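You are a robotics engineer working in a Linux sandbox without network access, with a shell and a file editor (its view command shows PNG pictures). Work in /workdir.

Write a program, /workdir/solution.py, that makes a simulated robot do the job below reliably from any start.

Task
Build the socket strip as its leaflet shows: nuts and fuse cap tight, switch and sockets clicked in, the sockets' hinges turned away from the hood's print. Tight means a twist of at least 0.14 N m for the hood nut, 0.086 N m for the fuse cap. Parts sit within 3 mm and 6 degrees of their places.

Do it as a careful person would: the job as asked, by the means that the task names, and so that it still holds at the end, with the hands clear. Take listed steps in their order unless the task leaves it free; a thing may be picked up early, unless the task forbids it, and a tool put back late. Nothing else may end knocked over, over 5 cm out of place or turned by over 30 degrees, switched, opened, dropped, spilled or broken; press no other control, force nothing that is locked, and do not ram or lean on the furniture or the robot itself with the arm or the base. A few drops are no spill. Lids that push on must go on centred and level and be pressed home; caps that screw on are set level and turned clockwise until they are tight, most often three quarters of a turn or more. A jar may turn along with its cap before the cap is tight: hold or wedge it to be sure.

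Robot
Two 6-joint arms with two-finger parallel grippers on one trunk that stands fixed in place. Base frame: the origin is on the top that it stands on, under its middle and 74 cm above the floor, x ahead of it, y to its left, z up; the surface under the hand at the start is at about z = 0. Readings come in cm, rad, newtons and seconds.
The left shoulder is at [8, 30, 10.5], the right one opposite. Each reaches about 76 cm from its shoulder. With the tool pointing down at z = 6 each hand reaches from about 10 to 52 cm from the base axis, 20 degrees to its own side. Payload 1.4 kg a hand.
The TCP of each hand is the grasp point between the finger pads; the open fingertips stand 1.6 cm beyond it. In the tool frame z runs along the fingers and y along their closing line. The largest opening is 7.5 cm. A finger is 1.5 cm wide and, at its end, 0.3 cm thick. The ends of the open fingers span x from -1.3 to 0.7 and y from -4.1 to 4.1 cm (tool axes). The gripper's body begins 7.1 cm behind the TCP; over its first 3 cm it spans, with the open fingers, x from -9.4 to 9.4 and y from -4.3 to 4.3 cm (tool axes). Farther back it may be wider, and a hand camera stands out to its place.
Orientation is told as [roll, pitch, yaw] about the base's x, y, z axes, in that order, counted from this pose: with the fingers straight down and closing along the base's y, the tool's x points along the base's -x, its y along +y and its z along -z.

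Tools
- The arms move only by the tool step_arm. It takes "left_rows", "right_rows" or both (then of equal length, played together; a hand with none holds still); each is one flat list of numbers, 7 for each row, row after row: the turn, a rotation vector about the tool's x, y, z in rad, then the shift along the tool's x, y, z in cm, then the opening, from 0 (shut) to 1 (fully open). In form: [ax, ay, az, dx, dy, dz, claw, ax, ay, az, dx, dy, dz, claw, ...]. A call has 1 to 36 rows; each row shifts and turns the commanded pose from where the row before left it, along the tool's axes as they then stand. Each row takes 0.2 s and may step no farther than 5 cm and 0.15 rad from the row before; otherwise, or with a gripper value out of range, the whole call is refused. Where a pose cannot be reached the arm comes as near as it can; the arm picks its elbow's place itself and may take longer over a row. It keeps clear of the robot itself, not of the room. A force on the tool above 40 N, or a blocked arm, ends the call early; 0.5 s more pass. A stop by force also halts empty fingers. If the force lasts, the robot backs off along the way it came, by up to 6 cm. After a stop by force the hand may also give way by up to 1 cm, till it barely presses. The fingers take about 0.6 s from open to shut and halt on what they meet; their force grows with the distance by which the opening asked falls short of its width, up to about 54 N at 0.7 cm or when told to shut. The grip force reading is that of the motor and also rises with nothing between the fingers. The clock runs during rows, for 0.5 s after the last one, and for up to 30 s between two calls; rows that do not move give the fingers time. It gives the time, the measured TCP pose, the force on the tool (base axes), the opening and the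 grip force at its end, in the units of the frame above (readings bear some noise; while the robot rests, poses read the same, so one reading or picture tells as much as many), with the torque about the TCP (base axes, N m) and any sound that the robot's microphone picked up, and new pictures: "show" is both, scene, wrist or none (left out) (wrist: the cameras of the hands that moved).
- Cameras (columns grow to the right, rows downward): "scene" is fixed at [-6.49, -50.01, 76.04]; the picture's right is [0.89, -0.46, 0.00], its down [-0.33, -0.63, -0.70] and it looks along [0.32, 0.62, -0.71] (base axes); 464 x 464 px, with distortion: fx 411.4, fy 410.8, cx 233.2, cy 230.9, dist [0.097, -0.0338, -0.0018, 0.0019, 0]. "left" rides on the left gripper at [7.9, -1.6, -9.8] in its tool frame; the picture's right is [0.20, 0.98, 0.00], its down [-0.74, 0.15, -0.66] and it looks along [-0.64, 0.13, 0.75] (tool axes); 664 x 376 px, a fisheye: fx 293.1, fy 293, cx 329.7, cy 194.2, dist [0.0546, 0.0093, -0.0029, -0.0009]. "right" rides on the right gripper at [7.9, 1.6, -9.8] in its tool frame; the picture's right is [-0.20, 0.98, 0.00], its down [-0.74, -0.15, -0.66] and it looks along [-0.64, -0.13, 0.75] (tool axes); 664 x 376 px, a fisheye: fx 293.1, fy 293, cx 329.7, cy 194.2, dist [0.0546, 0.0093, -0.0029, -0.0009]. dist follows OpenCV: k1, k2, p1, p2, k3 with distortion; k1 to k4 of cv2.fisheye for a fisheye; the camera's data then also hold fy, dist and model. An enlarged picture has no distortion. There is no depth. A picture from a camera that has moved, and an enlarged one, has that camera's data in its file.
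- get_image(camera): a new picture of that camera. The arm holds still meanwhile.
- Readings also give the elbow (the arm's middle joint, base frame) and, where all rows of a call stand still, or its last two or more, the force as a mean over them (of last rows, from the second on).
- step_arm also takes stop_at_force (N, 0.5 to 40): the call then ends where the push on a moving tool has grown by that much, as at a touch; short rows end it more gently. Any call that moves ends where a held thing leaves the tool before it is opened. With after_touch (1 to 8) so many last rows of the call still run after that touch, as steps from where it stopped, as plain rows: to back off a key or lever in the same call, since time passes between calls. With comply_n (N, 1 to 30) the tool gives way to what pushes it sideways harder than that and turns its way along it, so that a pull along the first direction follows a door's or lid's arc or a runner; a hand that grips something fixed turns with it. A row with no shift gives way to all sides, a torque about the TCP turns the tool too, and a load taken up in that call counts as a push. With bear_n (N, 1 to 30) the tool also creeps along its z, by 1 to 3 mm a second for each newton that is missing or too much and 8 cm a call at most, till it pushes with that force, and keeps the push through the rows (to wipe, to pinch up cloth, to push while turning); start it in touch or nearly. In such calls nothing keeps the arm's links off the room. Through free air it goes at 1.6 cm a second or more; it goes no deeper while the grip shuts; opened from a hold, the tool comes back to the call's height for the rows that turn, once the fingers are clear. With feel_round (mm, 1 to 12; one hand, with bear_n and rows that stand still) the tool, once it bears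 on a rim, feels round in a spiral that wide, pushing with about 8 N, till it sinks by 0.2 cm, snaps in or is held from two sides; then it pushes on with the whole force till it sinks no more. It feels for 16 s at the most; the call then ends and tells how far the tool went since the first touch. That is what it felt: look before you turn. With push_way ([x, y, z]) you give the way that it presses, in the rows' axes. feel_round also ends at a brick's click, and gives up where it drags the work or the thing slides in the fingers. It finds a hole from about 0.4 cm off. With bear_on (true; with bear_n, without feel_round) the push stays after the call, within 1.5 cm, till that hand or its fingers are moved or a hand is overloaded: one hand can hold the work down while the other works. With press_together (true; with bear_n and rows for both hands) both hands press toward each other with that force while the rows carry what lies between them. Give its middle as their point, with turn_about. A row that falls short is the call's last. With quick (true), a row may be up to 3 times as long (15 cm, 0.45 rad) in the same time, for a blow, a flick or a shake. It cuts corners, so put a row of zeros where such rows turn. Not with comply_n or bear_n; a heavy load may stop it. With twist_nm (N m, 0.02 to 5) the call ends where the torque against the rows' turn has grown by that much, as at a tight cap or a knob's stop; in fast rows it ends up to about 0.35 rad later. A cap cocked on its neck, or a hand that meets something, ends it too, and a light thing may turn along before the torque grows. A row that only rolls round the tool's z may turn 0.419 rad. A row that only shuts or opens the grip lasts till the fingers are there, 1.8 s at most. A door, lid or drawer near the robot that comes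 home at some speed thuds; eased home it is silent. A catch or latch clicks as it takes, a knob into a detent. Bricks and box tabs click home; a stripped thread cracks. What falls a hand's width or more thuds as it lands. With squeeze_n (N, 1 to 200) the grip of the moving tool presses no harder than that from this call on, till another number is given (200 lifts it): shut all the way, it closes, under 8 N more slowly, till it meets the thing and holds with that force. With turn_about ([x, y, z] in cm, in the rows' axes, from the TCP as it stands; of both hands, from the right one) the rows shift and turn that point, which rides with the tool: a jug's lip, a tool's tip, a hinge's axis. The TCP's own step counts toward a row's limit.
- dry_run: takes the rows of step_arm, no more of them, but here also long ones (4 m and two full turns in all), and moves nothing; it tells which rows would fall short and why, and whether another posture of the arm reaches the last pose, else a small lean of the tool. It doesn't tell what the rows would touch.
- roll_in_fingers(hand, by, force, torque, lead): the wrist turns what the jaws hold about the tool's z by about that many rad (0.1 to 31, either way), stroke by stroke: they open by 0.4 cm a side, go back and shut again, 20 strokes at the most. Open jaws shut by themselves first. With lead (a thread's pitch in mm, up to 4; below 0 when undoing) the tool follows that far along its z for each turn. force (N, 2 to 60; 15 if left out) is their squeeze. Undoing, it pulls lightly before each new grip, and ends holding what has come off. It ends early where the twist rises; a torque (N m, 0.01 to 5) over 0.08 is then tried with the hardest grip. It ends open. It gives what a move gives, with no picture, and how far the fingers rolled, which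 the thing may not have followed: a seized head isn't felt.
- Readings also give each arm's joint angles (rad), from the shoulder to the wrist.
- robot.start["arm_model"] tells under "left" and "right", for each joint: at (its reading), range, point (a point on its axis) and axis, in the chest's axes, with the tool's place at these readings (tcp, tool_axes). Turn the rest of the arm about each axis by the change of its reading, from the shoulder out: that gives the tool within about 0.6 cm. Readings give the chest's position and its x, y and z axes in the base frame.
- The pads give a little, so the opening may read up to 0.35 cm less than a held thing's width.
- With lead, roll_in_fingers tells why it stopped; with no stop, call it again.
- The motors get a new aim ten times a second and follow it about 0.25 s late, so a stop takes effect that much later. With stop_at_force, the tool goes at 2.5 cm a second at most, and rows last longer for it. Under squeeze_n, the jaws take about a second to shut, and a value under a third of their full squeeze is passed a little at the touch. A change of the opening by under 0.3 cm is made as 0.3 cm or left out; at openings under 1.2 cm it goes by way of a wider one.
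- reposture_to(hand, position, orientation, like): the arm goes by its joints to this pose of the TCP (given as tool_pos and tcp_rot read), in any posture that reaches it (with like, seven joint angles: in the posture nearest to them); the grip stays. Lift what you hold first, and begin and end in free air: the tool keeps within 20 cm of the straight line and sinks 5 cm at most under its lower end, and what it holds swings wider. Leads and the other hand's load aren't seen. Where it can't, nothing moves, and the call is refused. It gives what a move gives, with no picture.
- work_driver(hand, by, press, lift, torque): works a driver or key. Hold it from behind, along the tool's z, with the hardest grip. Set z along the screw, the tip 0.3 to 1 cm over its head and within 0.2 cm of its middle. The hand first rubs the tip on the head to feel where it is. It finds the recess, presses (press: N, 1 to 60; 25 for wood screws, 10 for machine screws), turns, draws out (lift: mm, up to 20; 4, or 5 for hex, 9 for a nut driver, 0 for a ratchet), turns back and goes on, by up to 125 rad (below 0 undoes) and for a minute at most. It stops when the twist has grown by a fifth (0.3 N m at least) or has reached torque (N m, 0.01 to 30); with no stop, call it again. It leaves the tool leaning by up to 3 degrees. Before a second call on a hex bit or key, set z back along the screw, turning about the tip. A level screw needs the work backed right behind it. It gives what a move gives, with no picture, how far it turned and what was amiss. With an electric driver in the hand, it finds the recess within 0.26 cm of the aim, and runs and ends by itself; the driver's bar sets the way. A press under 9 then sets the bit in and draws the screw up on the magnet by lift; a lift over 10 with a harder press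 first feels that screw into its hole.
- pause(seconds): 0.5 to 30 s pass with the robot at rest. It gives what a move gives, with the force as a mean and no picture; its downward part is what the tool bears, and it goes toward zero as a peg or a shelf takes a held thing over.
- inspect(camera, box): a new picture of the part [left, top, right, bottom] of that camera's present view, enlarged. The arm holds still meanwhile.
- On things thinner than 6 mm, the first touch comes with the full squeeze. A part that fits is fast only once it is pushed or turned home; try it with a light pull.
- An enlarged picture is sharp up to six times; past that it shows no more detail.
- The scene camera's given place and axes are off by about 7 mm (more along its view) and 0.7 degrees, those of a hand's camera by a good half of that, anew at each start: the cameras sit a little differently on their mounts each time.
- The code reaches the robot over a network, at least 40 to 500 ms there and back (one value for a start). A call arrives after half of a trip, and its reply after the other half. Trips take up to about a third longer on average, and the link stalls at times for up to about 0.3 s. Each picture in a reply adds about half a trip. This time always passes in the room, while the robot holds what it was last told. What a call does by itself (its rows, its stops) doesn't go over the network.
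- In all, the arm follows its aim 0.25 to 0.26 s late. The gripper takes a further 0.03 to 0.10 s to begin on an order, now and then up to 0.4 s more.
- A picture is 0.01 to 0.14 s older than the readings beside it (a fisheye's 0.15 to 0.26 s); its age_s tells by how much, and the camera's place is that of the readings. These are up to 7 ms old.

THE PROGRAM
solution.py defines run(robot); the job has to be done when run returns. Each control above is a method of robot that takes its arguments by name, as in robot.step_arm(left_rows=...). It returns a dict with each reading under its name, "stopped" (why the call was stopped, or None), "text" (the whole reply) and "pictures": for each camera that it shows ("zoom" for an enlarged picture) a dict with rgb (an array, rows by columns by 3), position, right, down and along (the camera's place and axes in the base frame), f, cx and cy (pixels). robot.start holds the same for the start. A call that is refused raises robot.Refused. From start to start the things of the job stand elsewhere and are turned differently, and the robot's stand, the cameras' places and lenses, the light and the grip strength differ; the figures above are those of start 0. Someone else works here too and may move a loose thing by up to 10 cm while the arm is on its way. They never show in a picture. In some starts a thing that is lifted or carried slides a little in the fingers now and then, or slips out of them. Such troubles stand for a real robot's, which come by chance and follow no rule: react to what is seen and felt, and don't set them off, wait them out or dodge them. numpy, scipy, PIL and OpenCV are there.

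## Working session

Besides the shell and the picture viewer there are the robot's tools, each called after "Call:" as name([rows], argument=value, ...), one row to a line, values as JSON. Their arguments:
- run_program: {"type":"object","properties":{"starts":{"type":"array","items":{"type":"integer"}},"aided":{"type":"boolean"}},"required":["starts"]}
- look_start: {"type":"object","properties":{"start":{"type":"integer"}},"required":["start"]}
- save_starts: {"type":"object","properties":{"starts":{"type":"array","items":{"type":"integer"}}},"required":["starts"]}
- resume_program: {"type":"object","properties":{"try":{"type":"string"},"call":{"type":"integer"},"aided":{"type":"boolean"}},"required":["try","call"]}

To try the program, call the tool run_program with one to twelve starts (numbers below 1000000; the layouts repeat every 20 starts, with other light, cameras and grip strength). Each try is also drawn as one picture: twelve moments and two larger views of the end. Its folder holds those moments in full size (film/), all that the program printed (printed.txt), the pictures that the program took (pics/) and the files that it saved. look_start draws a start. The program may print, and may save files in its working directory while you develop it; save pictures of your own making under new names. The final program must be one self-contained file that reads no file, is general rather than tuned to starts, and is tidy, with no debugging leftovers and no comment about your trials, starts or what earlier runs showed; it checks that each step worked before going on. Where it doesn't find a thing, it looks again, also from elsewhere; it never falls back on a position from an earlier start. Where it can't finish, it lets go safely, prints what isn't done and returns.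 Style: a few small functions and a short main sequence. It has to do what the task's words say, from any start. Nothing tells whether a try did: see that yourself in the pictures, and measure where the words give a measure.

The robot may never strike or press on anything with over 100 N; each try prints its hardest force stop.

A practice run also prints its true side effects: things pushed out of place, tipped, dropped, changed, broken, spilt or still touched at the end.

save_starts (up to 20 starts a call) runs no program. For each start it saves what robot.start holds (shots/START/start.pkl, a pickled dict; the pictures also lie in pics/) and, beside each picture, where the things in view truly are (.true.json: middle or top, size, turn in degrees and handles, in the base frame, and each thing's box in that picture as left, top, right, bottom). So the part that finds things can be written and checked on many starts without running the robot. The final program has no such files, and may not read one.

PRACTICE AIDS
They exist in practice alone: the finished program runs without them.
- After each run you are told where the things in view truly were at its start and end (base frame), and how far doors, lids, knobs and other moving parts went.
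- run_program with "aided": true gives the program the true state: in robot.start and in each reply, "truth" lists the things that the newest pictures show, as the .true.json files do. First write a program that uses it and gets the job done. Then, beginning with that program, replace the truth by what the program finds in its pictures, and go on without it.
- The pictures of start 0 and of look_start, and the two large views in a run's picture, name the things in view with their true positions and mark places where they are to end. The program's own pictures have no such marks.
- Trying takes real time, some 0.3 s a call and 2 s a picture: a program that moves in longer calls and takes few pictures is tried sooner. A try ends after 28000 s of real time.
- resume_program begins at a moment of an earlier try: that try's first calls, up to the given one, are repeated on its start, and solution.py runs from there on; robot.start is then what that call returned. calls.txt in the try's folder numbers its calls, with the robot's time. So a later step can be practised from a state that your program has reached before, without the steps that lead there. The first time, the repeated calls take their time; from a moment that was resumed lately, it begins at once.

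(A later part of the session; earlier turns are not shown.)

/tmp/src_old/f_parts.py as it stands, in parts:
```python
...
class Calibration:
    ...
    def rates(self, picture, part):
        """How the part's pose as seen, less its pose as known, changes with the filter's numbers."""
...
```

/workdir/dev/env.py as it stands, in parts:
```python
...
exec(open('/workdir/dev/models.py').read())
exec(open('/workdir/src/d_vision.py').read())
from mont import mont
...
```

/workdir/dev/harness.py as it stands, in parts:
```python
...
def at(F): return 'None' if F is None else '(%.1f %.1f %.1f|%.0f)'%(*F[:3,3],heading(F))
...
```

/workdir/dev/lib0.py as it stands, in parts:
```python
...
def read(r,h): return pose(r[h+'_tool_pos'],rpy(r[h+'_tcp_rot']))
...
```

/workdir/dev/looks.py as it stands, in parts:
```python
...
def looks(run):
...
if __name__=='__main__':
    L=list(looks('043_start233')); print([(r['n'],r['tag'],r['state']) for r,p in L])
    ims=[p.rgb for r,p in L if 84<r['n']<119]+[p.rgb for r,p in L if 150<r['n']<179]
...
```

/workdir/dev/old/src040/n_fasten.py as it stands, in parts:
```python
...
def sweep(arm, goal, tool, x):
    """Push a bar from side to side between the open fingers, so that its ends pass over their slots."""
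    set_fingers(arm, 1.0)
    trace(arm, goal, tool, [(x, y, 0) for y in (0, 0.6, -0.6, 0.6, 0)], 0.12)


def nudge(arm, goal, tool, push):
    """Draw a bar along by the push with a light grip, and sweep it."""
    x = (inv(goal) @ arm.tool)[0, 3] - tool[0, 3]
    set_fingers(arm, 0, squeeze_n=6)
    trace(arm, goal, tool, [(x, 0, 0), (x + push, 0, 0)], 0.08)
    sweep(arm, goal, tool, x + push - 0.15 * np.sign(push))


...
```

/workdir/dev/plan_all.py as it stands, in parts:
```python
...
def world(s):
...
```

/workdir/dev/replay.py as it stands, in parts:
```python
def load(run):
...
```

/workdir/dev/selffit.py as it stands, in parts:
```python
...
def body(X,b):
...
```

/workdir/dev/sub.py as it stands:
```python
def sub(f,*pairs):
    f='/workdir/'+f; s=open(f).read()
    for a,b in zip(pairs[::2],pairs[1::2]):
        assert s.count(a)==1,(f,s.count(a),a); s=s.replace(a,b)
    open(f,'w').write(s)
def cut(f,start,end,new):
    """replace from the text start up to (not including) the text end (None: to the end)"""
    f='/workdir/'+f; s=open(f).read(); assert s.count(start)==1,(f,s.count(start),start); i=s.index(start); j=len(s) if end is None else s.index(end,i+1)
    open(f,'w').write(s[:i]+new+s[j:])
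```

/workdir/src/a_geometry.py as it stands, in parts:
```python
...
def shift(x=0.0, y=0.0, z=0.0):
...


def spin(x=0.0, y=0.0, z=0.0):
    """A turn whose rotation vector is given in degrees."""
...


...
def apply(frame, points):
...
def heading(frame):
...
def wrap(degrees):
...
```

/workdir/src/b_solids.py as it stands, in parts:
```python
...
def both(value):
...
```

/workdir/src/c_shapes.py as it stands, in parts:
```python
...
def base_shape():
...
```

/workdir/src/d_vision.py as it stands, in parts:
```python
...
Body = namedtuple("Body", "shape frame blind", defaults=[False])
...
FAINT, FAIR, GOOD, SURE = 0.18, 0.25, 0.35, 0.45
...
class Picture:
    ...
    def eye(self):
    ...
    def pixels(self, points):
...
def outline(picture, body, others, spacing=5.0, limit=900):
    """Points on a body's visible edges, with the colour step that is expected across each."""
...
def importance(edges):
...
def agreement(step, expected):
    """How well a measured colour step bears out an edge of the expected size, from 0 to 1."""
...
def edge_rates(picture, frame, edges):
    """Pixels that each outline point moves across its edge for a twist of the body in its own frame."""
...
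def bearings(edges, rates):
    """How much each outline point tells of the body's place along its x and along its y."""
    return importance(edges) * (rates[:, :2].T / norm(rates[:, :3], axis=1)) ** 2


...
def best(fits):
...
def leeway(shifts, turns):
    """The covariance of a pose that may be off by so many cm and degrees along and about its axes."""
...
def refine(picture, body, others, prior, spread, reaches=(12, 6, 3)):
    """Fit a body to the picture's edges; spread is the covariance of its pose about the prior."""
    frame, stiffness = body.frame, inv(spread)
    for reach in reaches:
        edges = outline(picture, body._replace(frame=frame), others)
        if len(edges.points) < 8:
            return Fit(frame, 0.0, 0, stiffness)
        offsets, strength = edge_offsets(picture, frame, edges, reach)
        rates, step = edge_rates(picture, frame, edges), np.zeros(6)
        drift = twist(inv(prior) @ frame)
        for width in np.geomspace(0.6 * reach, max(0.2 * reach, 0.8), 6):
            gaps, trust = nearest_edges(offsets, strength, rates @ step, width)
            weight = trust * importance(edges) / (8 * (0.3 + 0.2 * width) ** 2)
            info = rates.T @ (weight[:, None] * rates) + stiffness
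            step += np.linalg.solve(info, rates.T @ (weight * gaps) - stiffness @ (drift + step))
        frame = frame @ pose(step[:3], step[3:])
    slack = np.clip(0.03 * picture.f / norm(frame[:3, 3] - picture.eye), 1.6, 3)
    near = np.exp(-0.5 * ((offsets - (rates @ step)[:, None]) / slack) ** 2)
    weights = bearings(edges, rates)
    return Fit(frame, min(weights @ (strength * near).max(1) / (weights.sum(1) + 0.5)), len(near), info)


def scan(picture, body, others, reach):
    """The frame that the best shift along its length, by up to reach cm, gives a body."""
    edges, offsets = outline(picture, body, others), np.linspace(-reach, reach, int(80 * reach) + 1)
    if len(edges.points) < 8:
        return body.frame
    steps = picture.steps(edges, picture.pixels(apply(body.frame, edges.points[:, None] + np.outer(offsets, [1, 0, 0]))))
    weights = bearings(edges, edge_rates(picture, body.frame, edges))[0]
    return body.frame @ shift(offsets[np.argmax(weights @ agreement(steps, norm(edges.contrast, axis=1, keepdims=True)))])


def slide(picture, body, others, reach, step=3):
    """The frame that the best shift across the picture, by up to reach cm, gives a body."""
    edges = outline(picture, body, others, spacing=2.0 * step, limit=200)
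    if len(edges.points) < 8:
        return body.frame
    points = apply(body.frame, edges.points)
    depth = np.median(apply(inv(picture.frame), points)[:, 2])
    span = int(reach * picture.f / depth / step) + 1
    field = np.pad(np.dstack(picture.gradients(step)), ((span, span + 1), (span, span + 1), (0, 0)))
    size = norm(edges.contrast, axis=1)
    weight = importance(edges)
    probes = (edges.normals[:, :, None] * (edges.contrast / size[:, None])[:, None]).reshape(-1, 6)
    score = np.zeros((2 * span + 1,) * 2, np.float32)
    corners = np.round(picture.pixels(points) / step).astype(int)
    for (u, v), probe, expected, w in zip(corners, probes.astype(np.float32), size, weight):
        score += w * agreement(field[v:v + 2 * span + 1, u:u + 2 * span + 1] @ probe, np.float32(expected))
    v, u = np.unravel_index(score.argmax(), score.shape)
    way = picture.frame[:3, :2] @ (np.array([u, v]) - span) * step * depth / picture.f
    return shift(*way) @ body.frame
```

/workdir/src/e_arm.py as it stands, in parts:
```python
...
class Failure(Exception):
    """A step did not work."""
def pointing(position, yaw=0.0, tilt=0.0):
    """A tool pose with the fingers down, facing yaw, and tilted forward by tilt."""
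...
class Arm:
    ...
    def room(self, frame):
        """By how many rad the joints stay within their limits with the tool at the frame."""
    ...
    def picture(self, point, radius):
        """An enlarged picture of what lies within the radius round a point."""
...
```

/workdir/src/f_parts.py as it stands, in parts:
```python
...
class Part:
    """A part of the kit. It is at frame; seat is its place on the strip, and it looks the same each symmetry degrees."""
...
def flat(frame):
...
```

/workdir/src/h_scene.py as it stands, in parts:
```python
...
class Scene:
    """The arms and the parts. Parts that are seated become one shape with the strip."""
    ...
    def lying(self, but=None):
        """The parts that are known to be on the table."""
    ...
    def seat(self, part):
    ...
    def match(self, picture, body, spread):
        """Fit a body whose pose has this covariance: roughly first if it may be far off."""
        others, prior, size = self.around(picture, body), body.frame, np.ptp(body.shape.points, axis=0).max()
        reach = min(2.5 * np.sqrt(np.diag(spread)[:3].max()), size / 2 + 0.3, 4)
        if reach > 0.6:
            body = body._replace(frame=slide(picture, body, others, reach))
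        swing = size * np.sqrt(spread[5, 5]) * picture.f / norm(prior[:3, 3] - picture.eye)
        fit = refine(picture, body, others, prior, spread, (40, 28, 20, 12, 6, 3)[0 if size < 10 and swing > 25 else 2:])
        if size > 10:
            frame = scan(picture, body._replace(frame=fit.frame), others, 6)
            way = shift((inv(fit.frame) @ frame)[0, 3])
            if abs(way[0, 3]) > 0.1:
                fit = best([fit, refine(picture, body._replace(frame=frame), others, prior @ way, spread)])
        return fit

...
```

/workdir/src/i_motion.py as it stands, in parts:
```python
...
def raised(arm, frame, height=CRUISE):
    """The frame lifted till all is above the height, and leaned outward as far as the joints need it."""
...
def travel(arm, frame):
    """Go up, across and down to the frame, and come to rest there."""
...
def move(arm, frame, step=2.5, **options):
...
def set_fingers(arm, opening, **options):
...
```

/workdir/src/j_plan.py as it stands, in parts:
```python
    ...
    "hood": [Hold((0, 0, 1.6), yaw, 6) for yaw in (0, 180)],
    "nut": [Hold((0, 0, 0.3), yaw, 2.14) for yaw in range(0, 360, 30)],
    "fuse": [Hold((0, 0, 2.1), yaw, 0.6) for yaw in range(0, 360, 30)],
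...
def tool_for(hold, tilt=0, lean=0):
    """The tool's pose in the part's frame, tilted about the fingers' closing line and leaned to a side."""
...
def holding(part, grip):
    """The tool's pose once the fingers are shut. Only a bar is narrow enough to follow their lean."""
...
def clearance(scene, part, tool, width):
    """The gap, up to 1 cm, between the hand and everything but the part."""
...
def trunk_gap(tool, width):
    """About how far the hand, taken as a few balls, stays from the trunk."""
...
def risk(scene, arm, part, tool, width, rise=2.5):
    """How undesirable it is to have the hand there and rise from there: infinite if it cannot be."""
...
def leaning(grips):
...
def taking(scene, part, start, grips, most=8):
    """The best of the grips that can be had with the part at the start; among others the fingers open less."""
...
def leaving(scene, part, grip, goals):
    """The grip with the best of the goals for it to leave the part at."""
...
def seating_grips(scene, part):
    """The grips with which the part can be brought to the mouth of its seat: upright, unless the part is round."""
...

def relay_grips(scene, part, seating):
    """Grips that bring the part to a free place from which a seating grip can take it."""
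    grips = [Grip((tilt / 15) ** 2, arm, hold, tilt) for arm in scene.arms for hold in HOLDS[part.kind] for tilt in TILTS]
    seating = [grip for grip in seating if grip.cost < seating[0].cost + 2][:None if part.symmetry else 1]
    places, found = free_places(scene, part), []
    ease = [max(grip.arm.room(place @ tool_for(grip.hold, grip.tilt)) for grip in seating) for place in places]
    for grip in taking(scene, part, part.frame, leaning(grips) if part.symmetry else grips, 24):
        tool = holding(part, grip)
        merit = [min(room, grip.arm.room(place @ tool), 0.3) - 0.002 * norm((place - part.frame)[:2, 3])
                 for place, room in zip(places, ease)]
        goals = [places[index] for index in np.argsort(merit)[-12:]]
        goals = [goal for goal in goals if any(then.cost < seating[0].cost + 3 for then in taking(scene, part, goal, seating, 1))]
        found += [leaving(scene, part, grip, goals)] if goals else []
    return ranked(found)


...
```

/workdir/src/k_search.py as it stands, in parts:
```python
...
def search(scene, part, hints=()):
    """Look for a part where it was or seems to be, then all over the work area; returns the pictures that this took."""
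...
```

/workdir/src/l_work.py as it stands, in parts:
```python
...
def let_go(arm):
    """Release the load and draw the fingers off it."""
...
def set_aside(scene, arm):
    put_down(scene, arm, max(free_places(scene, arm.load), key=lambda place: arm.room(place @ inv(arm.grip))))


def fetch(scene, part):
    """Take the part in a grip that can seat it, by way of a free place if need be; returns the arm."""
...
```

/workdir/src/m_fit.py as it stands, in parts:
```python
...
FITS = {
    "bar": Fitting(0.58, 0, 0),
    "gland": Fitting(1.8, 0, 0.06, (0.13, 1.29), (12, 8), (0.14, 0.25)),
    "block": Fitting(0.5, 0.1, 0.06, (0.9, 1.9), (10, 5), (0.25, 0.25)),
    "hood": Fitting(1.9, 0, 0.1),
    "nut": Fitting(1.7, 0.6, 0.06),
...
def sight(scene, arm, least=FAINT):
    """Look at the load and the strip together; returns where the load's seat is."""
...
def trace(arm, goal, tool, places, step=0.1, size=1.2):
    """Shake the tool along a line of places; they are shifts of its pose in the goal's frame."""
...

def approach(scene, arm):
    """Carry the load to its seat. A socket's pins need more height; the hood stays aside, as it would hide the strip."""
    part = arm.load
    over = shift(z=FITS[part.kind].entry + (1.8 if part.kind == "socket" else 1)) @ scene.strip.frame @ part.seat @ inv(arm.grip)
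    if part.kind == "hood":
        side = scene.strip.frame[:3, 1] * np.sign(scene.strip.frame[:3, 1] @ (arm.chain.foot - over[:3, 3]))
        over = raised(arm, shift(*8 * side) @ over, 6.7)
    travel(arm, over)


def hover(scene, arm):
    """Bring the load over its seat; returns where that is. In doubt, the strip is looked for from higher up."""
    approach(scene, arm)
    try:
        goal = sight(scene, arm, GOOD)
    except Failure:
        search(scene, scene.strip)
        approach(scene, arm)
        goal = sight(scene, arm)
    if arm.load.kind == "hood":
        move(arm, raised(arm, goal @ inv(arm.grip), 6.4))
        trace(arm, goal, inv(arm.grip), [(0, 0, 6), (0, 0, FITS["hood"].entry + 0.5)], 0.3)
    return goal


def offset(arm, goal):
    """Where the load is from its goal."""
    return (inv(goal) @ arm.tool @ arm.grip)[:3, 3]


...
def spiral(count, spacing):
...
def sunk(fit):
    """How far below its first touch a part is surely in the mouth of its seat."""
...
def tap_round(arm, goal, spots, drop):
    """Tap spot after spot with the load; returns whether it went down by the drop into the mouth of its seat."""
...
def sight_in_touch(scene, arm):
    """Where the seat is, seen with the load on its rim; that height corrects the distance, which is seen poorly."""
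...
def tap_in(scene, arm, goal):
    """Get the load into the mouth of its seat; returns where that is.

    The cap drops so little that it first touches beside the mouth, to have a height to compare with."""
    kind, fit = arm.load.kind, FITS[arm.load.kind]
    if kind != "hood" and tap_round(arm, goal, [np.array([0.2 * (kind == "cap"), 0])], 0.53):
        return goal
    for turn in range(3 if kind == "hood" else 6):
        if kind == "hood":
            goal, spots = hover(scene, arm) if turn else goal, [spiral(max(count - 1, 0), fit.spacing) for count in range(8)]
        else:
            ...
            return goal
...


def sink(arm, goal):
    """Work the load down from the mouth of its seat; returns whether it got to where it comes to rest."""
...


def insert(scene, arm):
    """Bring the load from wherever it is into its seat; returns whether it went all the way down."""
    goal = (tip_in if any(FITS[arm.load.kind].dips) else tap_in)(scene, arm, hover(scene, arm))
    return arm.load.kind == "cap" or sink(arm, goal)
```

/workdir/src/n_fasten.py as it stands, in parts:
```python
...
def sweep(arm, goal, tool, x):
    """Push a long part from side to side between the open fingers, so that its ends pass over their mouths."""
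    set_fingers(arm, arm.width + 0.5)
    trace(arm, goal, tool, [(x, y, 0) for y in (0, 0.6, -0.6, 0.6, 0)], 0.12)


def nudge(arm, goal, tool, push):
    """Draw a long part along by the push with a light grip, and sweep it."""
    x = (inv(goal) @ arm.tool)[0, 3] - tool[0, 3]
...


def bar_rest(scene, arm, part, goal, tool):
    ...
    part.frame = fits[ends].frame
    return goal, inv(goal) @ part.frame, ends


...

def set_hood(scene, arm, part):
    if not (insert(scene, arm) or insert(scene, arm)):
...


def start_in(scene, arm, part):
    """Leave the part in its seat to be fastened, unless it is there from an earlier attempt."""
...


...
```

```bash
cd /workdir
cat > /tmp/edit3.py <<'EOF'
exec(open('/workdir/dev/sub.py').read())
sub('src/n_fasten.py','''    """Push a long part from side to side between the open fingers, so that its ends pass over their mouths."""
    set_fingers(arm, arm.width + 0.5)
''','''    """Push a bar from side to side between the open fingers, so that its ends pass over their slots."""
    set_fingers(arm, 1.0)
''','Draw a long part along','Draw a bar along')
sub('src/d_vision.py','''along its x and along its y."""
    return importance(edges) * (rates[:, :2].T / norm''','''along each of its axes."""
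    return importance(edges) * (rates[:, :3].T / norm''',
'    weights = bearings(edges, rates)\n','    weights = bearings(edges, rates)[:2]\n')
cut('src/d_vision.py','def scan(','def slide(','''def scan(picture, body, others, axis, reach):
    """The best shift of a body along one of its axes, by up to reach cm."""
    edges, ways = outline(picture, body, others), np.outer(np.linspace(-reach, reach, int(80 * reach) + 1), np.eye(3)[axis])
    if len(edges.points) < 8:
        return shift()
    steps = picture.steps(edges, picture.pixels(apply(body.frame, edges.points[:, None] + ways)))
    weights = bearings(edges, edge_rates(picture, body.frame, edges))[axis]
    return shift(*ways[np.argmax(weights @ agreement(steps, norm(edges.contrast, axis=1, keepdims=True)))])


''')
sub('src/h_scene.py','''            frame = scan(picture, body._replace(frame=fit.frame), others, 6)
            way = shift((inv(fit.frame) @ frame)[0, 3])
            if abs(way[0, 3]) > 0.1:
                fit = best([fit, refine(picture, body._replace(frame=frame), others, prior @ way, spread)])
''','''            way = scan(picture, body._replace(frame=fit.frame), others, 0, 6)
            if abs(way[0, 3]) > 0.1:
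                fit = best([fit, refine(picture, body._replace(frame=fit.frame @ way), others, prior @ way, spread)])
''')
cut('src/m_fit.py','    kind, fit = arm.load.kind, FITS[arm.load.kind]\n    if kind != "hood"','def sink(','''    fit = FITS[arm.load.kind]
    if tap_round(arm, goal, [np.array([0.2 * (arm.load.kind == "cap"), 0])], 0.53):
        return goal
    for turn in range(6):
        goal = sight_in_touch(scene, arm)
        if tap_round(arm, goal, [spiral(6 * turn + count, fit.spacing * count / 5) for count in range(6)], sunk(fit)):
            return goal
    raise Failure(f"the {arm.load.name} does not enter its seat")


''')
cut('src/m_fit.py','def insert(',None,'''def insert(scene, arm):
    """Bring the load from wherever it is into its seat, and as far down as it will go."""
    goal = (tip_in if any(FITS[arm.load.kind].dips) else tap_in)(scene, arm, hover(scene, arm))
    if arm.load.kind != "cap":
        sink(arm, goal)
''')
sub('src/m_fit.py','''    if arm.load.kind == "hood":
        move(arm, raised(arm, goal @ inv(arm.grip), 6.4))
        trace(arm, goal, inv(arm.grip), [(0, 0, 6), (0, 0, FITS["hood"].entry + 0.5)], 0.3)
    return goal
''','''    return goal
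''')
cut('src/m_fit.py','def hover(','def offset(','''def hover(scene, arm):
    """Bring the load over its seat; returns where that is. In doubt, the strip is looked for from higher up."""
    approach(scene, arm)
    with contextlib.suppress(Failure):
        return sight(scene, arm, GOOD)
    search(scene, scene.strip)
    approach(scene, arm)
    return sight(scene, arm)


''')
sub('src/m_fit.py','''        side = scene.strip.frame[:3, 1] * np.sign(scene.strip.frame[:3, 1] @ (arm.chain.foot - over[:3, 3]))
        over = raised(arm, shift(*8 * side) @ over, 6.7)
''','''        over = raised(arm, shift(*8 * near_side(scene, arm)) @ over, 6.7)
''','''def approach(scene, arm):''','''def near_side(scene, arm):
    """The direction across the strip toward an arm."""
    across, middle = scene.strip.frame[:3, 1], scene.strip.frame[:3, 3]
    return across * np.sign(across @ (arm.chain.foot - middle))


def approach(scene, arm):''')
cut('src/n_fasten.py','def set_hood(','def start_in(','''def lower_hood(scene, arm):
    """Bring the hood over the studs and down into the base's rim; returns whether it got there."""
    goal, fit = hover(scene, arm), FITS["hood"]
    move(arm, raised(arm, goal @ inv(arm.grip), 6.4))
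    trace(arm, goal, inv(arm.grip), [(0, 0, 6), (0, 0, fit.entry + 0.5)], 0.3)
    spots = [spiral(max(count - 1, 0), fit.spacing) for count in range(8)]
    return tap_round(arm, goal, spots, sunk(fit)) and sink(arm, goal)


def hood_is_down(scene, picture, part):
    """Whether the hood, seen from the side, stands upright and as deep in the base's rim as it should."""
    hood = best(scene.match(picture, Body(part.shape, part.frame @ shift(z=z)), leeway([0.5, 0.5, 0.3], [3, 1, 2]))
                for z in (0, 0.5))
    base = Body(scene.strip.shape, hood.frame @ shift(z=-0.3) @ inv(part.seat))
    height = 0.3 - scan(picture, base, [picture.fingers, Body(part.shape, hood.frame)], 2, 0.6)[2, 3]
    return hood.quality > FAIR and height < 0.3 and abs(hood.frame[2, 1]) < np.radians(2.2)


def set_hood(scene, arm, part):
    """Fit the hood and look at both its ends; if it rides on the rim, it is taken off again."""
    if not any(lower_hood(scene, arm) for _ in range(4)):
        raise Failure("the hood does not go down")
    let_go(arm)
    scene.strip.frame = flat(part.frame @ inv(part.seat))
    part.frame, (x, y, _) = scene.strip.frame @ part.seat, near_side(scene, arm)
    travel(arm, raised(arm, pointing(part.middle + [6 * x, 6 * y, 0], np.degrees(np.arctan2(-y, -x)), 15), 9))
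    if not all(hood_is_down(scene, arm.picture(apply(part.frame, (end, 0, 1.7)), 6.5), part) for end in both(12)):
        fetch(scene, part)
        raise Failure("the hood rides on the base's rim")


''')
EOF
python3 /tmp/edit3.py && python3 dev/build.py && export OMP_NUM_THREADS=1 && cat > /tmp/t.py <<'EOF'
__name__='x'; exec(open('/workdir/dev/looks.py').read())
class S: 
    around=lambda self,p,b: [p.fingers,self.strip.body]
    match=Scene.match
sc=S(); sc.strip=Part('base',base_shape(),360); hood=[p for p in kit() if p.kind=='hood'][0]
_scan=scan
def scan(p,b,o,axis,reach):
    w=_scan(p,b,o,axis,reach)
    if axis==2: print('h%+.0f r%+.1f'%(30-100*w[2,3],np.degrees(b.frame[2,1])),end=' ')
    return w
for run in('220','223','226','233'):
    for r,p in looks('043_start'+run):
        if r['tag']=='end-9': print('\n%s %s m%d:'%(run,r['state'],r['mode']),end=' ')
        if r['tag'][:3]=='end' or r['tag']=='mid+0': continue
        sc.strip.frame=r['strip']; hood.frame=r['strip']@hood.seat
        print(r['tag'][:4].replace('side','s'),end=' '); print(hood_is_down(sc,p,hood),end=' | ')
EOF
python3 /tmp/t.py
```

```text
unused: ['_', 'run'] lines 2009 longest 130

220 (2.6, 4) m0: s h+15 r+3.4 False | s h+15 r+3.5 False | mid- h+40 r+3.3 False | mid+ h+13 r+3.3 False | 
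220 (2.6, 4) m1: s h+45 r-4.2 False | s h+45 r-3.9 False | mid- h+48 r-4.1 False | mid+ h+48 r-4.2 False | 
220 (2.6, 4) m9: s h+45 r-4.2 False | s h+45 r-4.0 False | mid- h+48 r-4.1 False | mid+ h+48 r-4.1 False | 
220 (2.2, 0) m-1: s h+3 r-0.1 True | s h+0 r-0.0 True | mid- h+3 r-0.2 True | mid+ h+0 r-0.2 True | 
223 (2.6, 4) m0: s h+45 r-3.7 False | s h+48 r-3.6 False | mid- h+48 r-3.8 False | mid+ h+48 r-3.7 False | 
226 (2.6, 4) m0: s h+48 r-4.1 False | s h+48 r-4.3 False | mid- h+48 r-4.3 False | mid+ h+48 r-4.4 False | 
226 (2.6, 4) m1: s h+45 r-3.7 False | s h+45 r-3.7 False | mid- h+48 r-3.8 False | mid+ h+48 r-3.8 False | 
226 (2.6, 4) m9: s h+45 r-3.9 False | s h+45 r-3.7 False | mid- h+48 r-3.8 False | mid+ h+48 r-3.9 False | 
226 (2.2, 0) m-1: s h+3 r+0.1 True | s h+5 r+0.3 True | mid- h+3 r+0.0 True | mid+ h+5 r+0.1 True | 
233 (3.1, 4) m0: s h+5 r+0.5 True | s h+15 r-3.2 False | mid- h+15 r-3.1 False | mid+ h+20 r-3.2 False | 
233 (2.5, 1) m-1: s h+52 r+0.9 False | s h+8 r+0.7 True | mid- h+52 r+0.8 False | mid+ h+8 r+0.6 True | 
233 (2.2, 0) m1: s h+0 r+0.5 True | s h-2 r+0.6 True | mid- h+0 r+0.6 True | mid+ h+8 r+1.1 True | 
233 (2.2, 0) m9: s h+5 r+0.5 True | s h+8 r+0.6 True | mid- h+8 r+0.6 True | mid+ h+8 r+0.6 True | 
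```

```bash
cd /workdir && export OMP_NUM_THREADS=1 && timeout 500 python3 dev/plan_all.py 2>&1 | cut -c1-260; python3 - <<'EOF'
exec(open('/workdir/dev/plan_all.py').read().split("if __name__")[0])
for s in range(20):
    sc=world(s); out=[]
    for arm in sc.arms:
        x,y,_=near_side(sc,arm); arm.opening=7.5
        try:
            T=raised(arm,pointing(sc.strip.frame[:3,3]+[6*x,6*y,2],np.degrees(np.arctan2(-y,-x)),15),9); out.append('%.2f/%.1f'%(arm.room(T),trunk_gap(T,7.5)))
        except Failure: out.append('no')
    print(s,at(sc.strip.frame),out,end='; ')
EOF
```

```text
0 bar:l-20,0/4>L4 bar:L1 bar:L4 gla:L1 blo:L1 hoo:L1 nut:L5t10 nut:R2t10 fus:L1 cap:L1 swi:L1 soc:L3 soc:r0,0/1>L1 soc:R2 cpu7
1 bar:l-20,0/3>L4 bar:L2 bar:L4 gla:L1 blo:L1 hoo:L1 nut:L1 nut:L1 fus:L1 cap:r20,0/2>L2 swi:L1 soc:r10,0/1>L1 soc:r0,0/1>L1 soc:l10,0/2>L1 cpu20
2 bar:L4 bar:L1 bar:L4 gla:L1 blo:L1 hoo:L1 nut:r20,0/2>L1 nut:R1 fus:L1 cap:L3 swi:L1 soc:r0,0/1>L1 soc:l10,0/2>L1 soc:R5 cpu13
3 bar:L4 bar:L6 bar:L4 gla:L2 block? hoo:L1 nut:L1 nut:L1 fus:L1 cap:L6 swi:L1 soc:l0,0/1>L1 soc:L1 soc:r0,-8/3>L1 cpu8
4 bar:L4 bar:L7 bar:L4 gla:L2 blo:l20,0/4>L1 hoo:L1 nut:L1 nut:l20,0/2>L1 fus:L1 cap:l40,0/9>L1 swi:l-30,0/11>L1 soc:r0,0/1>L1 soc:L1 soc:r0,0/1>L1 cpu25
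5 bar:L4 bar:L2 bar:L14 gla:L1 blo:L3 hoo:L1 nut:L2 nut:L1 fus:L1 cap:L1 swi:r0,0/1>L1 soc:L6 soc:r10,0/2>L1 soc:R7 cpu11
6 bar:L4 bar:L1 bar:L4 gla:L1 blo:l-20,0/6>L1 hoo:L1 nut:L1 nut:R1 fus:L2 cap:L1 swi:L1 soc:L1 soc:r0,0/1>L1 soc:r0,0/1>R3 cpu12
7 bar:L4 bar:L2 bar:l-20,0/3>L4 gla:L2 blo:L3 hoo:L1 nut:L1 nut:L1 fus:L1 cap:r0,0/1>L2 swi:L5 soc:r0,0/1>L1 soc:r10,0/2>L1 soc:r10,0/1>L1 cpu20
8 bar:L4 bar:L1 bar:L4 gla:l0,8/8>L1 blo:l-20,0/5>L1 hoo:L1 nut:L1 nut:L1 fus:L1 cap:L3 swi:l10,0/1>L1 soc:L1 soc:L1 soc:l0,0/1>L1 cpu14
9 bar:L5 bar:L1 bar:L4 gla:l0,8/3>L1 blo:l-20,16/14>L1 hoo:L1 nut:L1 nut:l-10,0/17>L1 fus:L1 cap:L1 swi:l-20,8/7>L1 soc:L1 soc:L1 soc:l-20,0/3>L1 cpu20
10 bar:l-10,0/2>L4 bar:L1 bar:L4 gla:L1 blo:L1 hoo:L3 nut:r0,0/1>L1 nut:L1 fus:L1 cap:L1 swi:L1 soc:r0,0/1>L1 soc:r0,0/1>L1 soc:L2 cpu15
11 bar:L4 bar:L1 bar:l-38,0/8>L4 gla:L2 blo:L1 hoo:L1 nut:r20,0/3>L1 nut:R1 fus:L1 cap:L1 swi:l10,0/2>L1 soc:L1 soc:r0,0/1>L1 soc:r0,0/1>R3 cpu19
12 bar:L4 bar:L5 bar:L4 gla:l-20,0/4>L1 blo:L1 hoo:L1 nut:l40,0/8>L1 nut:l20,0/17>L1 fus:L1 cap:L2 swi:L3 soc:L7 soc:l-10,8/11>L1 soc:l0,0/1>L1 cpu18
13 bar:L4 bar:L1 bar:L6 gla:l-10,-8/7>L1 blo:L3 hoo:L1 nut:L26 nut:L3 fus:L1 cap:L1 swi:L1 soc:l0,0/1>L1 soc:L1 soc:l10,0/1>L1 cpu15
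14 bar:l-20,0/3>L4 bar:L1 bar:L4 gla:L1 blo:L1 hoo:L1 nut:L1 nut:l20,0/3>R1 fus:L1 cap:L1 swi:L2 soc:r0,0/1>L2 soc:r0,0/1>L1 soc:r10,0/1>L2 cpu19
15 bar:l-20,0/5>L4 bar:L1 bar:L4 gla:L1 blo:L1 hoo:L1 nut:L3t10 nut:L1 fus:L1 cap:L1 swi:L1 soc:r0,0/1>L1 soc:L3 soc:r10,0/1>L1 cpu9
16 bar:L9 bar:L1 bar:L4 gla:L1 blo:l20,0/5>L1 hoo:L1 nut:L6 nut:R1 fus:L1 cap:r0,0/1>L1 swi:L1 soc:L1 soc:r0,0/1>L1 soc:R2 cpu11
17 bar:L4 bar:L1 bar:L6 gla:L1 blo:L1 hoo:L1 nut:L1 nut? fus:L1 cap:L1 swi:L1 soc:r0,0/1>L1 soc:L1 soc:r10,0/2>L1 cpu9
18 bar:L4 bar:L1 bar:l-20,0/3>L4 gla:L1 blo:L1 hoo:L2 nut:r0,0/1>L1 nut:R1 fus:L1 cap:L1 swi:r-30,0/5>L1 soc:r0,0/1>L1 soc:r0,0/1>L1 soc:R5 cpu19
19 bar:l-20,0/3>L5 bar:L1 bar:L13 gla:l20,0/2>L1 blo:L1 hoo:L1 nut:L1 nut:l-30,0/8>R1 fus:L1 cap:L1 swi:L1 soc:R2 soc:R1 soc:r0,0/1>R1 cpu16
0 (31.3 8.7 0.0|-88) ['0.44/8.7', '0.21/8.7']; 1 (33.9 15.4 0.0|-88) ['0.49/8.7', '0.07/8.5']; 2 (33.5 14.6 0.0|-96) ['0.50/8.1', '0.12/8.6']; 3 (33.1 19.3 0.0|-86) ['0.48/6.5', '0.25/7.3']; 4 (31.8 21.9 0.0|-103) ['0.49/1.1', '0.36/1.5']; 5 (32.6 12.3 0.0|-96) ['0.49/8.7', '0.02/8.7']; 6 (31.9 11.2 0.0|-87) ['0.45/8.7', '0.12/8.7']; 7 (32.5 13.1 0.0|-96) ['0.49/8.7', '0.06/8.7']; 8 (32.8 29.9 0.0|-90) ['0.49/1.1', '0.46/-0.1']; 9 (33.6 31.6 0.0|-95) ['0.49/1.9', '0.47/0.1']; 10 (31.8 11.5 0.0|-90) ['0.47/8.7', '0.08/8.7']; 11 (31.8 11.5 0.0|-90) ['0.47/8.7', '0.08/8.7']; 12 (31.0 28.4 0.0|106) ['0.45/1.6', '0.57/2.7']; 13 (32.9 29.7 0.0|-87) ['0.49/1.1', '0.59/0.6']; 14 (32.6 12.3 0.0|-88) ['0.47/8.7', '0.04/8.7']; 15 (31.2 21.4 0.0|-78) ['0.44/5.9', '0.25/6.8']; 16 (30.7 11.8 0.0|-91) ['0.46/8.7', '0.07/8.7']; 17 (34.3 21.5 0.0|-90) ['0.50/5.0', '0.32/5.5']; 18 (31.8 11.5 0.0|-90) ['0.47/8.7', '0.08/8.7']; 19 (26.6 6.3 0.0|-90) ['0.41/7.0', '0.27/7.0']; 
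```

```bash
cd /workdir && export OMP_NUM_THREADS=1 && sed -i 's/np.degrees(np.arctan2(-y, -x)), 15), 9))/np.degrees(np.arctan2(-y, -x)), 15), 10.5))/' src/n_fasten.py && cat > /tmp/t.py <<'EOF'
exec(open('/workdir/dev/plan_all.py').read().split("if __name__")[0])
for s,kind,k in((13,'nut',0),(9,'nut',1),(12,'nut',1),(9,'block',0)):
    sc=world(s); part=[p for p in sc.kit if p.kind==kind][k]
    for p in sc.kit[:sc.kit.index(part)]: sc.seat(p)
    print(s,kind,at(part.frame),[(p.name,at(p.frame)) for p in sc.lying(part) if norm((p.frame-part.frame)[:2,3])<12])
    rows=[]
    for arm in sc.arms:
      for yaw in range(0,360,15 if kind=='nut' else 90):
        for tilt in range(-45,46,5):
          for lean in (0,-10,10,-20,20,-30,30):
            h=Hold(HOLDS[kind][0].tips,yaw,[x for x in HOLDS[kind] if kind=='nut' or x.yaw==yaw][0].width); T=part.frame@tool_for(h,tilt,lean); w=h.width+.7
            if arm.room(T)>0.0: rows.append((risk(sc,arm,part,T,w,1.8)+(tilt/15)**2+(lean/5)**2*(kind!='nut'),arm.hand,round(wrap(yaw+heading(part.frame))),tilt,lean,arm.room(T),arm.room(shift(z=1.8)@T),trunk_gap(T,w),clearance(sc,part,T,w)))
    rows.sort()
    for r in rows[:4]+[r for r in rows if r[4]==0][:4]: print('   %.1f %s yaw %d tilt %d lean %d room %.2f %.2f trunk %.1f clear %.1f'%r)
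EOF
python3 /tmp/t.py
```

```text
13 nut (15.1 30.9 0.0|-69) [('cap', '(22.8 38.2 0.0|143)')]
   5.9 left yaw -54 tilt -10 lean 10 room 0.43 0.35 trunk 1.2 clear 0.5
   6.4 left yaw 66 tilt -15 lean -10 room 0.42 0.34 trunk 1.2 clear 0.5
   6.5 left yaw 66 tilt -10 lean -10 room 0.43 0.34 trunk 1.1 clear 0.5
   7.2 left yaw 81 tilt -20 lean -10 room 0.41 0.32 trunk 1.1 clear 0.5
   13.2 left yaw -69 tilt -20 lean 0 room 0.46 0.36 trunk 0.1 clear 1.0
   13.4 left yaw 81 tilt -20 lean 0 room 0.46 0.36 trunk 0.1 clear 1.0
   15.5 left yaw 81 tilt -25 lean 0 room 0.45 0.35 trunk 0.0 clear 1.0
   15.6 left yaw -69 tilt -15 lean 0 room 0.45 0.37 trunk -0.2 clear 0.9
9 nut (12.0 23.0 0.0|19) [('switch', '(18.5 24.5 0.0|132)')]
   6.0 left yaw 19 tilt -15 lean -10 room 0.42 0.33 trunk 1.2 clear 0.5
   7.3 left yaw 19 tilt -10 lean -10 room 0.43 0.34 trunk 1.0 clear 0.5
   7.6 left yaw 4 tilt -5 lean -10 room 0.45 0.36 trunk 0.9 clear 0.4
   7.9 left yaw 19 tilt -20 lean -10 room 0.41 0.32 trunk 1.4 clear 0.3
   12.8 left yaw -41 tilt -45 lean 0 room 0.25 0.18 trunk 1.6 clear 0.5
   14.2 left yaw -56 tilt -40 lean 0 room 0.29 0.22 trunk 0.7 clear 0.9
   14.3 left yaw -41 tilt -40 lean 0 room 0.29 0.22 trunk 0.7 clear 1.0
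   14.5 left yaw 19 tilt -15 lean 0 room 0.47 0.37 trunk -0.0 clear 0.8
12 nut (53.6 19.1 0.0|-82) [('cap', '(47.4 11.9 0.0|152)')]
   6.2 left yaw -7 tilt 30 lean -10 room 1.00 0.93 trunk 26.6 clear 0.4
   6.4 left yaw 8 tilt 30 lean 10 room 1.10 1.04 trunk 26.5 clear 0.4
   6.6 left yaw 8 tilt 35 lean 10 room 1.25 1.19 trunk 26.1 clear 0.5
   7.6 left yaw -7 tilt 25 lean -10 room 0.84 0.77 trunk 27.1 clear 0.2
   8.8 left yaw 8 tilt 35 lean 0 room 1.15 1.08 trunk 26.7 clear 0.3
   9.5 left yaw -7 tilt 35 lean 0 room 1.21 1.14 trunk 25.9 clear 0.3
   10.7 left yaw -7 tilt 30 lean 0 room 1.05 0.99 trunk 26.4 clear 0.1
   10.9 left yaw 8 tilt 30 lean 0 room 1.00 0.94 trunk 27.1 clear 0.1
9 block (12.1 37.2 0.0|-1) [('nut', '(22.6 42.3 0.0|-72)'), ('socket', '(22.0 33.0 0.0|90)')]
   11.2 left yaw -1 tilt -5 lean 10 room 0.42 0.33 trunk 0.7 clear 1.0
   13.4 left yaw -1 tilt -10 lean 10 room 0.41 0.32 trunk 0.4 clear 1.0
   13.6 left yaw -1 tilt -25 lean 10 room 0.36 0.27 trunk 0.7 clear 1.0
   13.6 left yaw -1 tilt 0 lean 10 room 0.43 0.34 trunk 0.4 clear 1.0
   20.7 left yaw 89 tilt -35 lean 0 room 0.33 0.25 trunk -0.2 clear 1.0
   21.4 left yaw 89 tilt -40 lean 0 room 0.30 0.22 trunk -0.1 clear 1.0
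   23.3 left yaw -1 tilt 5 lean 0 room 0.41 0.38 trunk -0.9 clear 1.0
   23.4 left yaw 89 tilt -45 lean 0 room 0.26 0.19 trunk -0.1 clear 1.0
```

```bash
cd /workdir && export OMP_NUM_THREADS=1 && python3 - <<'EOF'
exec(open('/workdir/dev/sub.py').read())
sub('src/j_plan.py','leaning(grips) if part.symmetry else grips, 24','leaning(grips), 24',
'2.14) for yaw in range(0, 360, 30)','2.14) for yaw in range(0, 360, 20)')
EOF
timeout 500 python3 dev/plan_all.py 4 9 12 13 19 5 16 29 33 32 39 2>&1 | cut -c1-260
```

```text
4 bar:L4 bar:L7 bar:L4 gla:L2 blo:l20,0/4>L1 hoo:L1 nut:L1 nut:l20,0/2>L1 fus:L1 cap:l40,0/9>L1 swi:l-30,0/11>L1 soc:r0,0/1>L1 soc:L1 soc:r0,0/1>L1 cpu27
9 bar:L5 bar:L1 bar:L4 gla:l0,8/3>L1 blo:l-20,16/14>L1 hoo:L1 nut:L1 nut:l-20,-8/11>L1 fus:L1 cap:L1 swi:l-20,8/7>L1 soc:L1 soc:L1 soc:l-20,0/3>L1 cpu22
12 bar:L4 bar:L5 bar:L4 gla:l-20,0/4>L1 blo:L1 hoo:L1 nut:l30,0/5>L1 nut:l30,-8/14>L1 fus:L1 cap:L2 swi:L3 soc:L7 soc:l-10,8/11>L1 soc:l0,0/1>L1 cpu22
13 bar:L4 bar:L1 bar:L6 gla:l-10,-8/7>L1 blo:L3 hoo:L1 nut:L21 nut:L3 fus:L1 cap:L1 swi:L1 soc:l0,0/1>L1 soc:L1 soc:l10,0/1>L1 cpu17
19 bar:l-20,0/3>L5 bar:L1 bar:L13 gla:l20,0/2>L1 blo:L1 hoo:L1 nut:L1 nut:r-30,0/8>R1 fus:L1 cap:L1 swi:L1 soc:R2 soc:R1 soc:r0,0/1>R1 cpu17
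5 bar:L4 bar:L2 bar:L14 gla:L1 blo:L3 hoo:L1 nut:L3 nut:L1 fus:L1 cap:L1 swi:r0,0/1>L1 soc:L6 soc:r10,0/2>L1 soc:R7 cpu11
16 bar:L9 bar:L1 bar:L4 gla:L1 blo:l20,0/5>L1 hoo:L1 nut:L6 nut:R1 fus:L1 cap:r0,0/1>L1 swi:L1 soc:L1 soc:r0,0/1>L1 soc:R2 cpu11
29 bar:L5 bar:L1 bar:L4 gla:l0,8/3>L1 blo:l0,8/15>L1 hoo:L1 nut:L1 nut:r30,-8/23>L1 fus:L1 cap:L2 swi:r-20,0/12>L3 soc:L1 soc:L1 soc:l-20,0/5>L1 cpu22
33 bar:L5 bar:L1 bar:L9 gla:l-30,-8/10>L1 blo:L3 hoo:L1 nut:L22 nut:L4 fus:L1 cap:L1 swi:L1 soc:l0,0/1>L1 soc:L1 soc:l10,0/1>L1 cpu17
32 bar:L4 bar:L3 bar:L4 gla:l-30,0/5>L1 blo:L1 hoo:L1 nut:l20,0/5>L1 nut:l30,0/18>L1 fus:L1 cap:L2 swi:L3 soc:L13 soc:l0,8/6>L1 soc:l0,0/1>L1 cpu21
39 bar:l-20,0/3>L4 bar:L1 bar:R11 gla:r20,0/2>L3 blo:L1 hoo:L1 nut:L1 nut:l-30,-8/14>R1 fus:L1 cap:L1 swi:L1 soc:R2 soc:R1 soc:r0,0/1>R1 cpu18
```

```bash
cd /workdir && export OMP_NUM_THREADS=1 && cat > /tmp/t.py <<'EOF'
exec(open('/workdir/dev/plan_all.py').read().split("if __name__")[0])
def show(g): return '%s c%.1f y%d t%d l%d %s'%(g.arm.hand[0],g.cost,g.hold.yaw,g.tilt,g.lean,at(g.goal))
for s,kind,k in((13,'nut',0),(12,'nut',1),(19,'nut',1)):
    sc=world(s); part=[p for p in sc.kit if p.kind==kind][k]
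    for p in sc.kit[:sc.kit.index(part)]: sc.seat(p)
    seating=seating_grips(sc,part); print(s,at(part.frame),'seat',[show(g) for g in seating[:1]],len(seating))
    grips = [Grip((tilt / 15) ** 2, arm, hold, tilt) for arm in sc.arms for hold in HOLDS[part.kind] for tilt in TILTS]
    print(' take',[show(g) for g in taking(sc,part,part.frame,leaning(grips),24)[:5]])
    print(' relay',[show(g) for g in relay_grips(sc,part,seating)[:4]])
EOF
python3 /tmp/t.py
```

```text
13 (15.1 30.9 0.0|-69) seat ['l c0.5 y0 t0 l0 (32.2 42.7 5.8|123)'] 54
 take ['l c11.2 y140 t-20 l-8 None', 'l c11.5 y140 t-30 l-8 None', 'l c11.8 y0 t-20 l8 None', 'l c11.9 y20 t-38 l8 None', 'l c12.3 y140 t-20 l-8 None']
 relay []
12 (53.6 19.1 0.0|-82) seat ['l c0.5 y0 t0 l0 (27.1 41.9 5.8|76)'] 54
 take ['l c8.2 y80 t30 l0 None', 'l c10.0 y80 t30 l0 None', 'l c10.8 y80 t30 l-8 None', 'l c12.6 y80 t30 l-8 None', 'l c13.9 y80 t30 l8 None']
 relay ['l c14.2 y80 t30 l-8 (43.0 18.4 0.0|-30)', 'l c14.9 y80 t30 l8 (43.0 20.4 0.0|0)', 'l c16.0 y80 t30 l8 (43.0 20.4 0.0|0)', 'l c16.0 y80 t30 l-8 (43.0 18.4 0.0|-30)']
19 (7.8 -0.6 0.0|-134) seat ['r c0.5 y0 t0 l0 (26.6 -7.7 5.8|-60)'] 108
 take ['r c6.6 y120 t-30 l0 None', 'l c6.7 y140 t-30 l0 None', 'r c6.8 y140 t-30 l0 None', 'l c6.9 y120 t-30 l0 None', 'l c7.2 y140 t-38 l0 None']
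 relay ['r c7.5 y140 t-30 l0 (19.0 0.3 0.0|0)', 'l c8.0 y120 t-30 l0 (17.0 -3.7 0.0|90)', 'l c8.8 y140 t-30 l-8 (19.0 0.3 0.0|90)', 'l c9.0 y140 t-30 l0 (17.0 -5.7 0.0|60)']
```

```bash
cd /workdir && export OMP_NUM_THREADS=1 && python3 - <<'EOF'
exec(open('/workdir/dev/sub.py').read())
sub('src/j_plan.py','''        tool = holding(part, grip)
        merit''','''        turn = spin(z=0 if part.symmetry else -grip.hold.yaw)  # a round part is taken again from the same side
        tool = turn @ holding(part, grip)
        merit''','''[leaving(scene, part, grip, goals)] if goals''','''[leaving(scene, part, grip, [goal @ turn for goal in goals])] if goals''')
EOF
python3 /tmp/t.py; timeout 500 python3 dev/plan_all.py 1 2 4 9 10 12 13 14 18 19 29 33 32 39 2>&1 | sed 's/bar.*hoo:[A-Z0-9]* //; s/ swi.*cpu/ cpu/' | cut -c1-260
```

```text
13 (15.1 30.9 0.0|-69) seat ['l c0.5 y0 t0 l0 (32.2 42.7 5.8|123)'] 54
 take ['l c11.2 y140 t-20 l-8 None', 'l c11.5 y140 t-30 l-8 None', 'l c11.8 y0 t-20 l8 None', 'l c11.9 y20 t-38 l8 None', 'l c12.3 y140 t-20 l-8 None']
 relay []
12 (53.6 19.1 0.0|-82) seat ['l c0.5 y0 t0 l0 (27.1 41.9 5.8|76)'] 54
 take ['l c8.2 y80 t30 l0 None', 'l c10.0 y80 t30 l0 None', 'l c10.8 y80 t30 l-8 None', 'l c12.6 y80 t30 l-8 None', 'l c13.9 y80 t30 l8 None']
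 relay ['l c8.5 y80 t30 l0 (43.0 18.4 0.0|-170)', 'l c10.3 y80 t30 l0 (43.0 18.4 0.0|-170)', 'l c11.4 y80 t30 l-8 (43.0 18.4 0.0|-170)', 'l c13.2 y80 t30 l-8 (43.0 18.4 0.0|-170)']
19 (7.8 -0.6 0.0|-134) seat ['r c0.5 y0 t0 l0 (26.6 -7.7 5.8|-60)'] 108
 take ['r c6.6 y120 t-30 l0 None', 'l c6.7 y140 t-30 l0 None', 'r c6.8 y140 t-30 l0 None', 'l c6.9 y120 t-30 l0 None', 'l c7.2 y140 t-38 l0 None']
 relay ['r c11.1 y180 t-10 l-8 (17.0 -1.7 0.0|150)', 'r c11.2 y120 t-30 l8 (17.0 -3.7 0.0|-0)', 'r c12.5 y120 t-30 l0 (17.0 2.3 0.0|30)', 'r c12.7 y180 t-20 l-8 (17.0 0.3 0.0|-30)']
1 nut:L2 nut:L1 fus:L1 cap:r20,0/2>L2 cpu18
2 nut:r20,0/2>L1 nut:R1 fus:L1 cap:L3 cpu12
4 nut:L1 nut:l20,0/2>L1 fus:L1 cap:l40,0/9>L1 cpu23
9 nut:L1 nut:l-20,-8/11>L1 fus:L1 cap:L1 cpu19
10 nut:r0,0/1>L1 nut:R1 fus:L1 cap:L1 cpu14
12 nut:l30,0/5>L1 nut:l30,0/8>L1 fus:L1 cap:L2 cpu20
13 nut:L21 nut:L3 fus:L1 cap:L1 cpu16
14 nut:L1 nut:l20,0/3>R1 fus:L1 cap:L1 cpu17
18 nut:r0,0/1>L1 nut:R1 fus:L1 cap:L1 cpu18
19 nut:L1 nut:r-10,-8/11>R1 fus:L1 cap:L1 cpu16
29 nut:L1 nut:r40,0/19>L1 fus:L1 cap:L2 cpu21
33 nut:L22 nut:L4 fus:L1 cap:L1 cpu17
32 nut:l20,0/5>L1 nut:l30,0/17>L1 fus:L1 cap:L2 cpu21
39 nut:L1 nut:r-30,8/15>R1 fus:L1 cap:L1 cpu17
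```

```bash
cd /workdir && export OMP_NUM_THREADS=1 && python3 - <<'EOF'
exec(open('/workdir/dev/sub.py').read())
sub('src/j_plan.py','''def relay_grips(''','''def freedom(arm, tool):
    """A quick measure, up to 0.3, of the room that the joints and the trunk leave the hand."""
    room = min(arm.room(tool), 0.3)
    return min(room, trunk_gap(tool, 4) / 10) if room > 0 and tool[0, 3] < 30 else room


def relay_grips(''','max(grip.arm.room(place @ tool_for(grip.hold, grip.tilt)) for grip in seating)','max(freedom(grip.arm, place @ tool_for(grip.hold, grip.tilt)) for grip in seating)',
'min(room, grip.arm.room(place @ tool), 0.3) - 0.002','min(room, freedom(grip.arm, place @ tool)) - 0.002')
sub('src/l_work.py','key=lambda place: arm.room(place @ inv(arm.grip))','key=lambda place: freedom(arm, place @ inv(arm.grip))')
EOF
timeout 550 python3 dev/plan_all.py 2>&1 | sed 's/ \(bar\|gla\|blo\|hoo\|nut\|fus\|cap\|swi\|soc\):[LR][0-5]\b//g' | cut -c1-260
```

```text
0 bar:l-20,0/4>L4 nut:L5t10 soc:r0,0/1>L1 cpu7
1 bar:l-20,0/3>L4 cap:r20,0/2>L2 soc:r10,0/1>L1 soc:r0,0/1>L1 soc:l10,0/2>L1 cpu22
2 nut:r20,0/2>L1 soc:r0,0/1>L1 soc:l10,0/2>L1 cpu14
3 bar:L6 block? cap:L6 soc:l0,0/1>L1 soc:r0,-8/3>L1 cpu8
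4 bar:L7 blo:l20,0/4>L1 nut:l20,0/2>L1 cap:l40,0/9>L1 swi:l-30,0/11>L1 soc:r0,0/1>L1 soc:r0,0/1>L1 cpu26
5 bar:L14 swi:r0,0/1>L1 soc:L6 soc:r10,0/2>L1 soc:R7 cpu11
6 blo:l-20,8/6>L1 soc:r0,0/1>L1 soc:r0,0/1>R3 cpu11
7 bar:l-20,0/3>L4 cap:r0,0/1>L2 soc:r0,0/1>L1 soc:r10,0/2>L1 soc:r10,0/1>L1 cpu19
8 gla:l0,8/8>L1 blo:l-20,0/5>L1 swi:l10,0/1>L1 soc:l0,0/1>L1 cpu15
9 gla:l0,8/3>L1 blo:l-20,16/14>L1 nut:l-20,-8/11>L1 swi:l-20,8/7>L1 soc:l-20,0/3>L1 cpu21
10 bar:l-10,0/2>L4 nut:r0,0/1>L1 soc:r0,0/1>L1 soc:r0,0/1>L1 cpu14
11 bar:l-38,0/8>L4 nut:r20,0/2>L1 swi:l10,0/2>L1 soc:r0,0/1>L1 soc:r0,0/1>R3 cpu17
12 gla:l-20,0/4>L1 nut:l30,0/5>L1 nut:l30,0/8>L1 soc:L7 soc:l-10,8/11>L1 soc:l0,0/1>L1 cpu20
13 bar:L6 gla:l-10,-8/7>L1 nut:l-20,-8/12>L1 soc:l0,0/1>L1 soc:l10,0/1>L1 cpu16
14 bar:l-20,0/3>L4 nut:l20,0/3>R1 soc:r0,0/1>L1 soc:r0,0/1>L1 soc:r10,0/1>L2 cpu20
15 bar:l-20,0/5>L4 soc:r0,0/1>L1 soc:r10,0/1>L1 cpu10
16 bar:L9 blo:l20,0/5>L1 nut:L6 cap:r0,0/1>L1 soc:r0,0/1>L1 cpu12
17 bar:L6 nut? soc:r0,0/1>L1 soc:r10,0/2>L1 cpu10
18 bar:l-20,0/3>L4 nut:r0,0/1>L1 swi:r-30,0/5>L1 soc:r0,0/1>L1 soc:r0,0/1>L1 cpu21
19 bar:l-20,0/3>L4 bar:L13 gla:l20,0/2>L1 nut:r-30,0/7>R1 soc:r0,0/1>R1 cpu18
```

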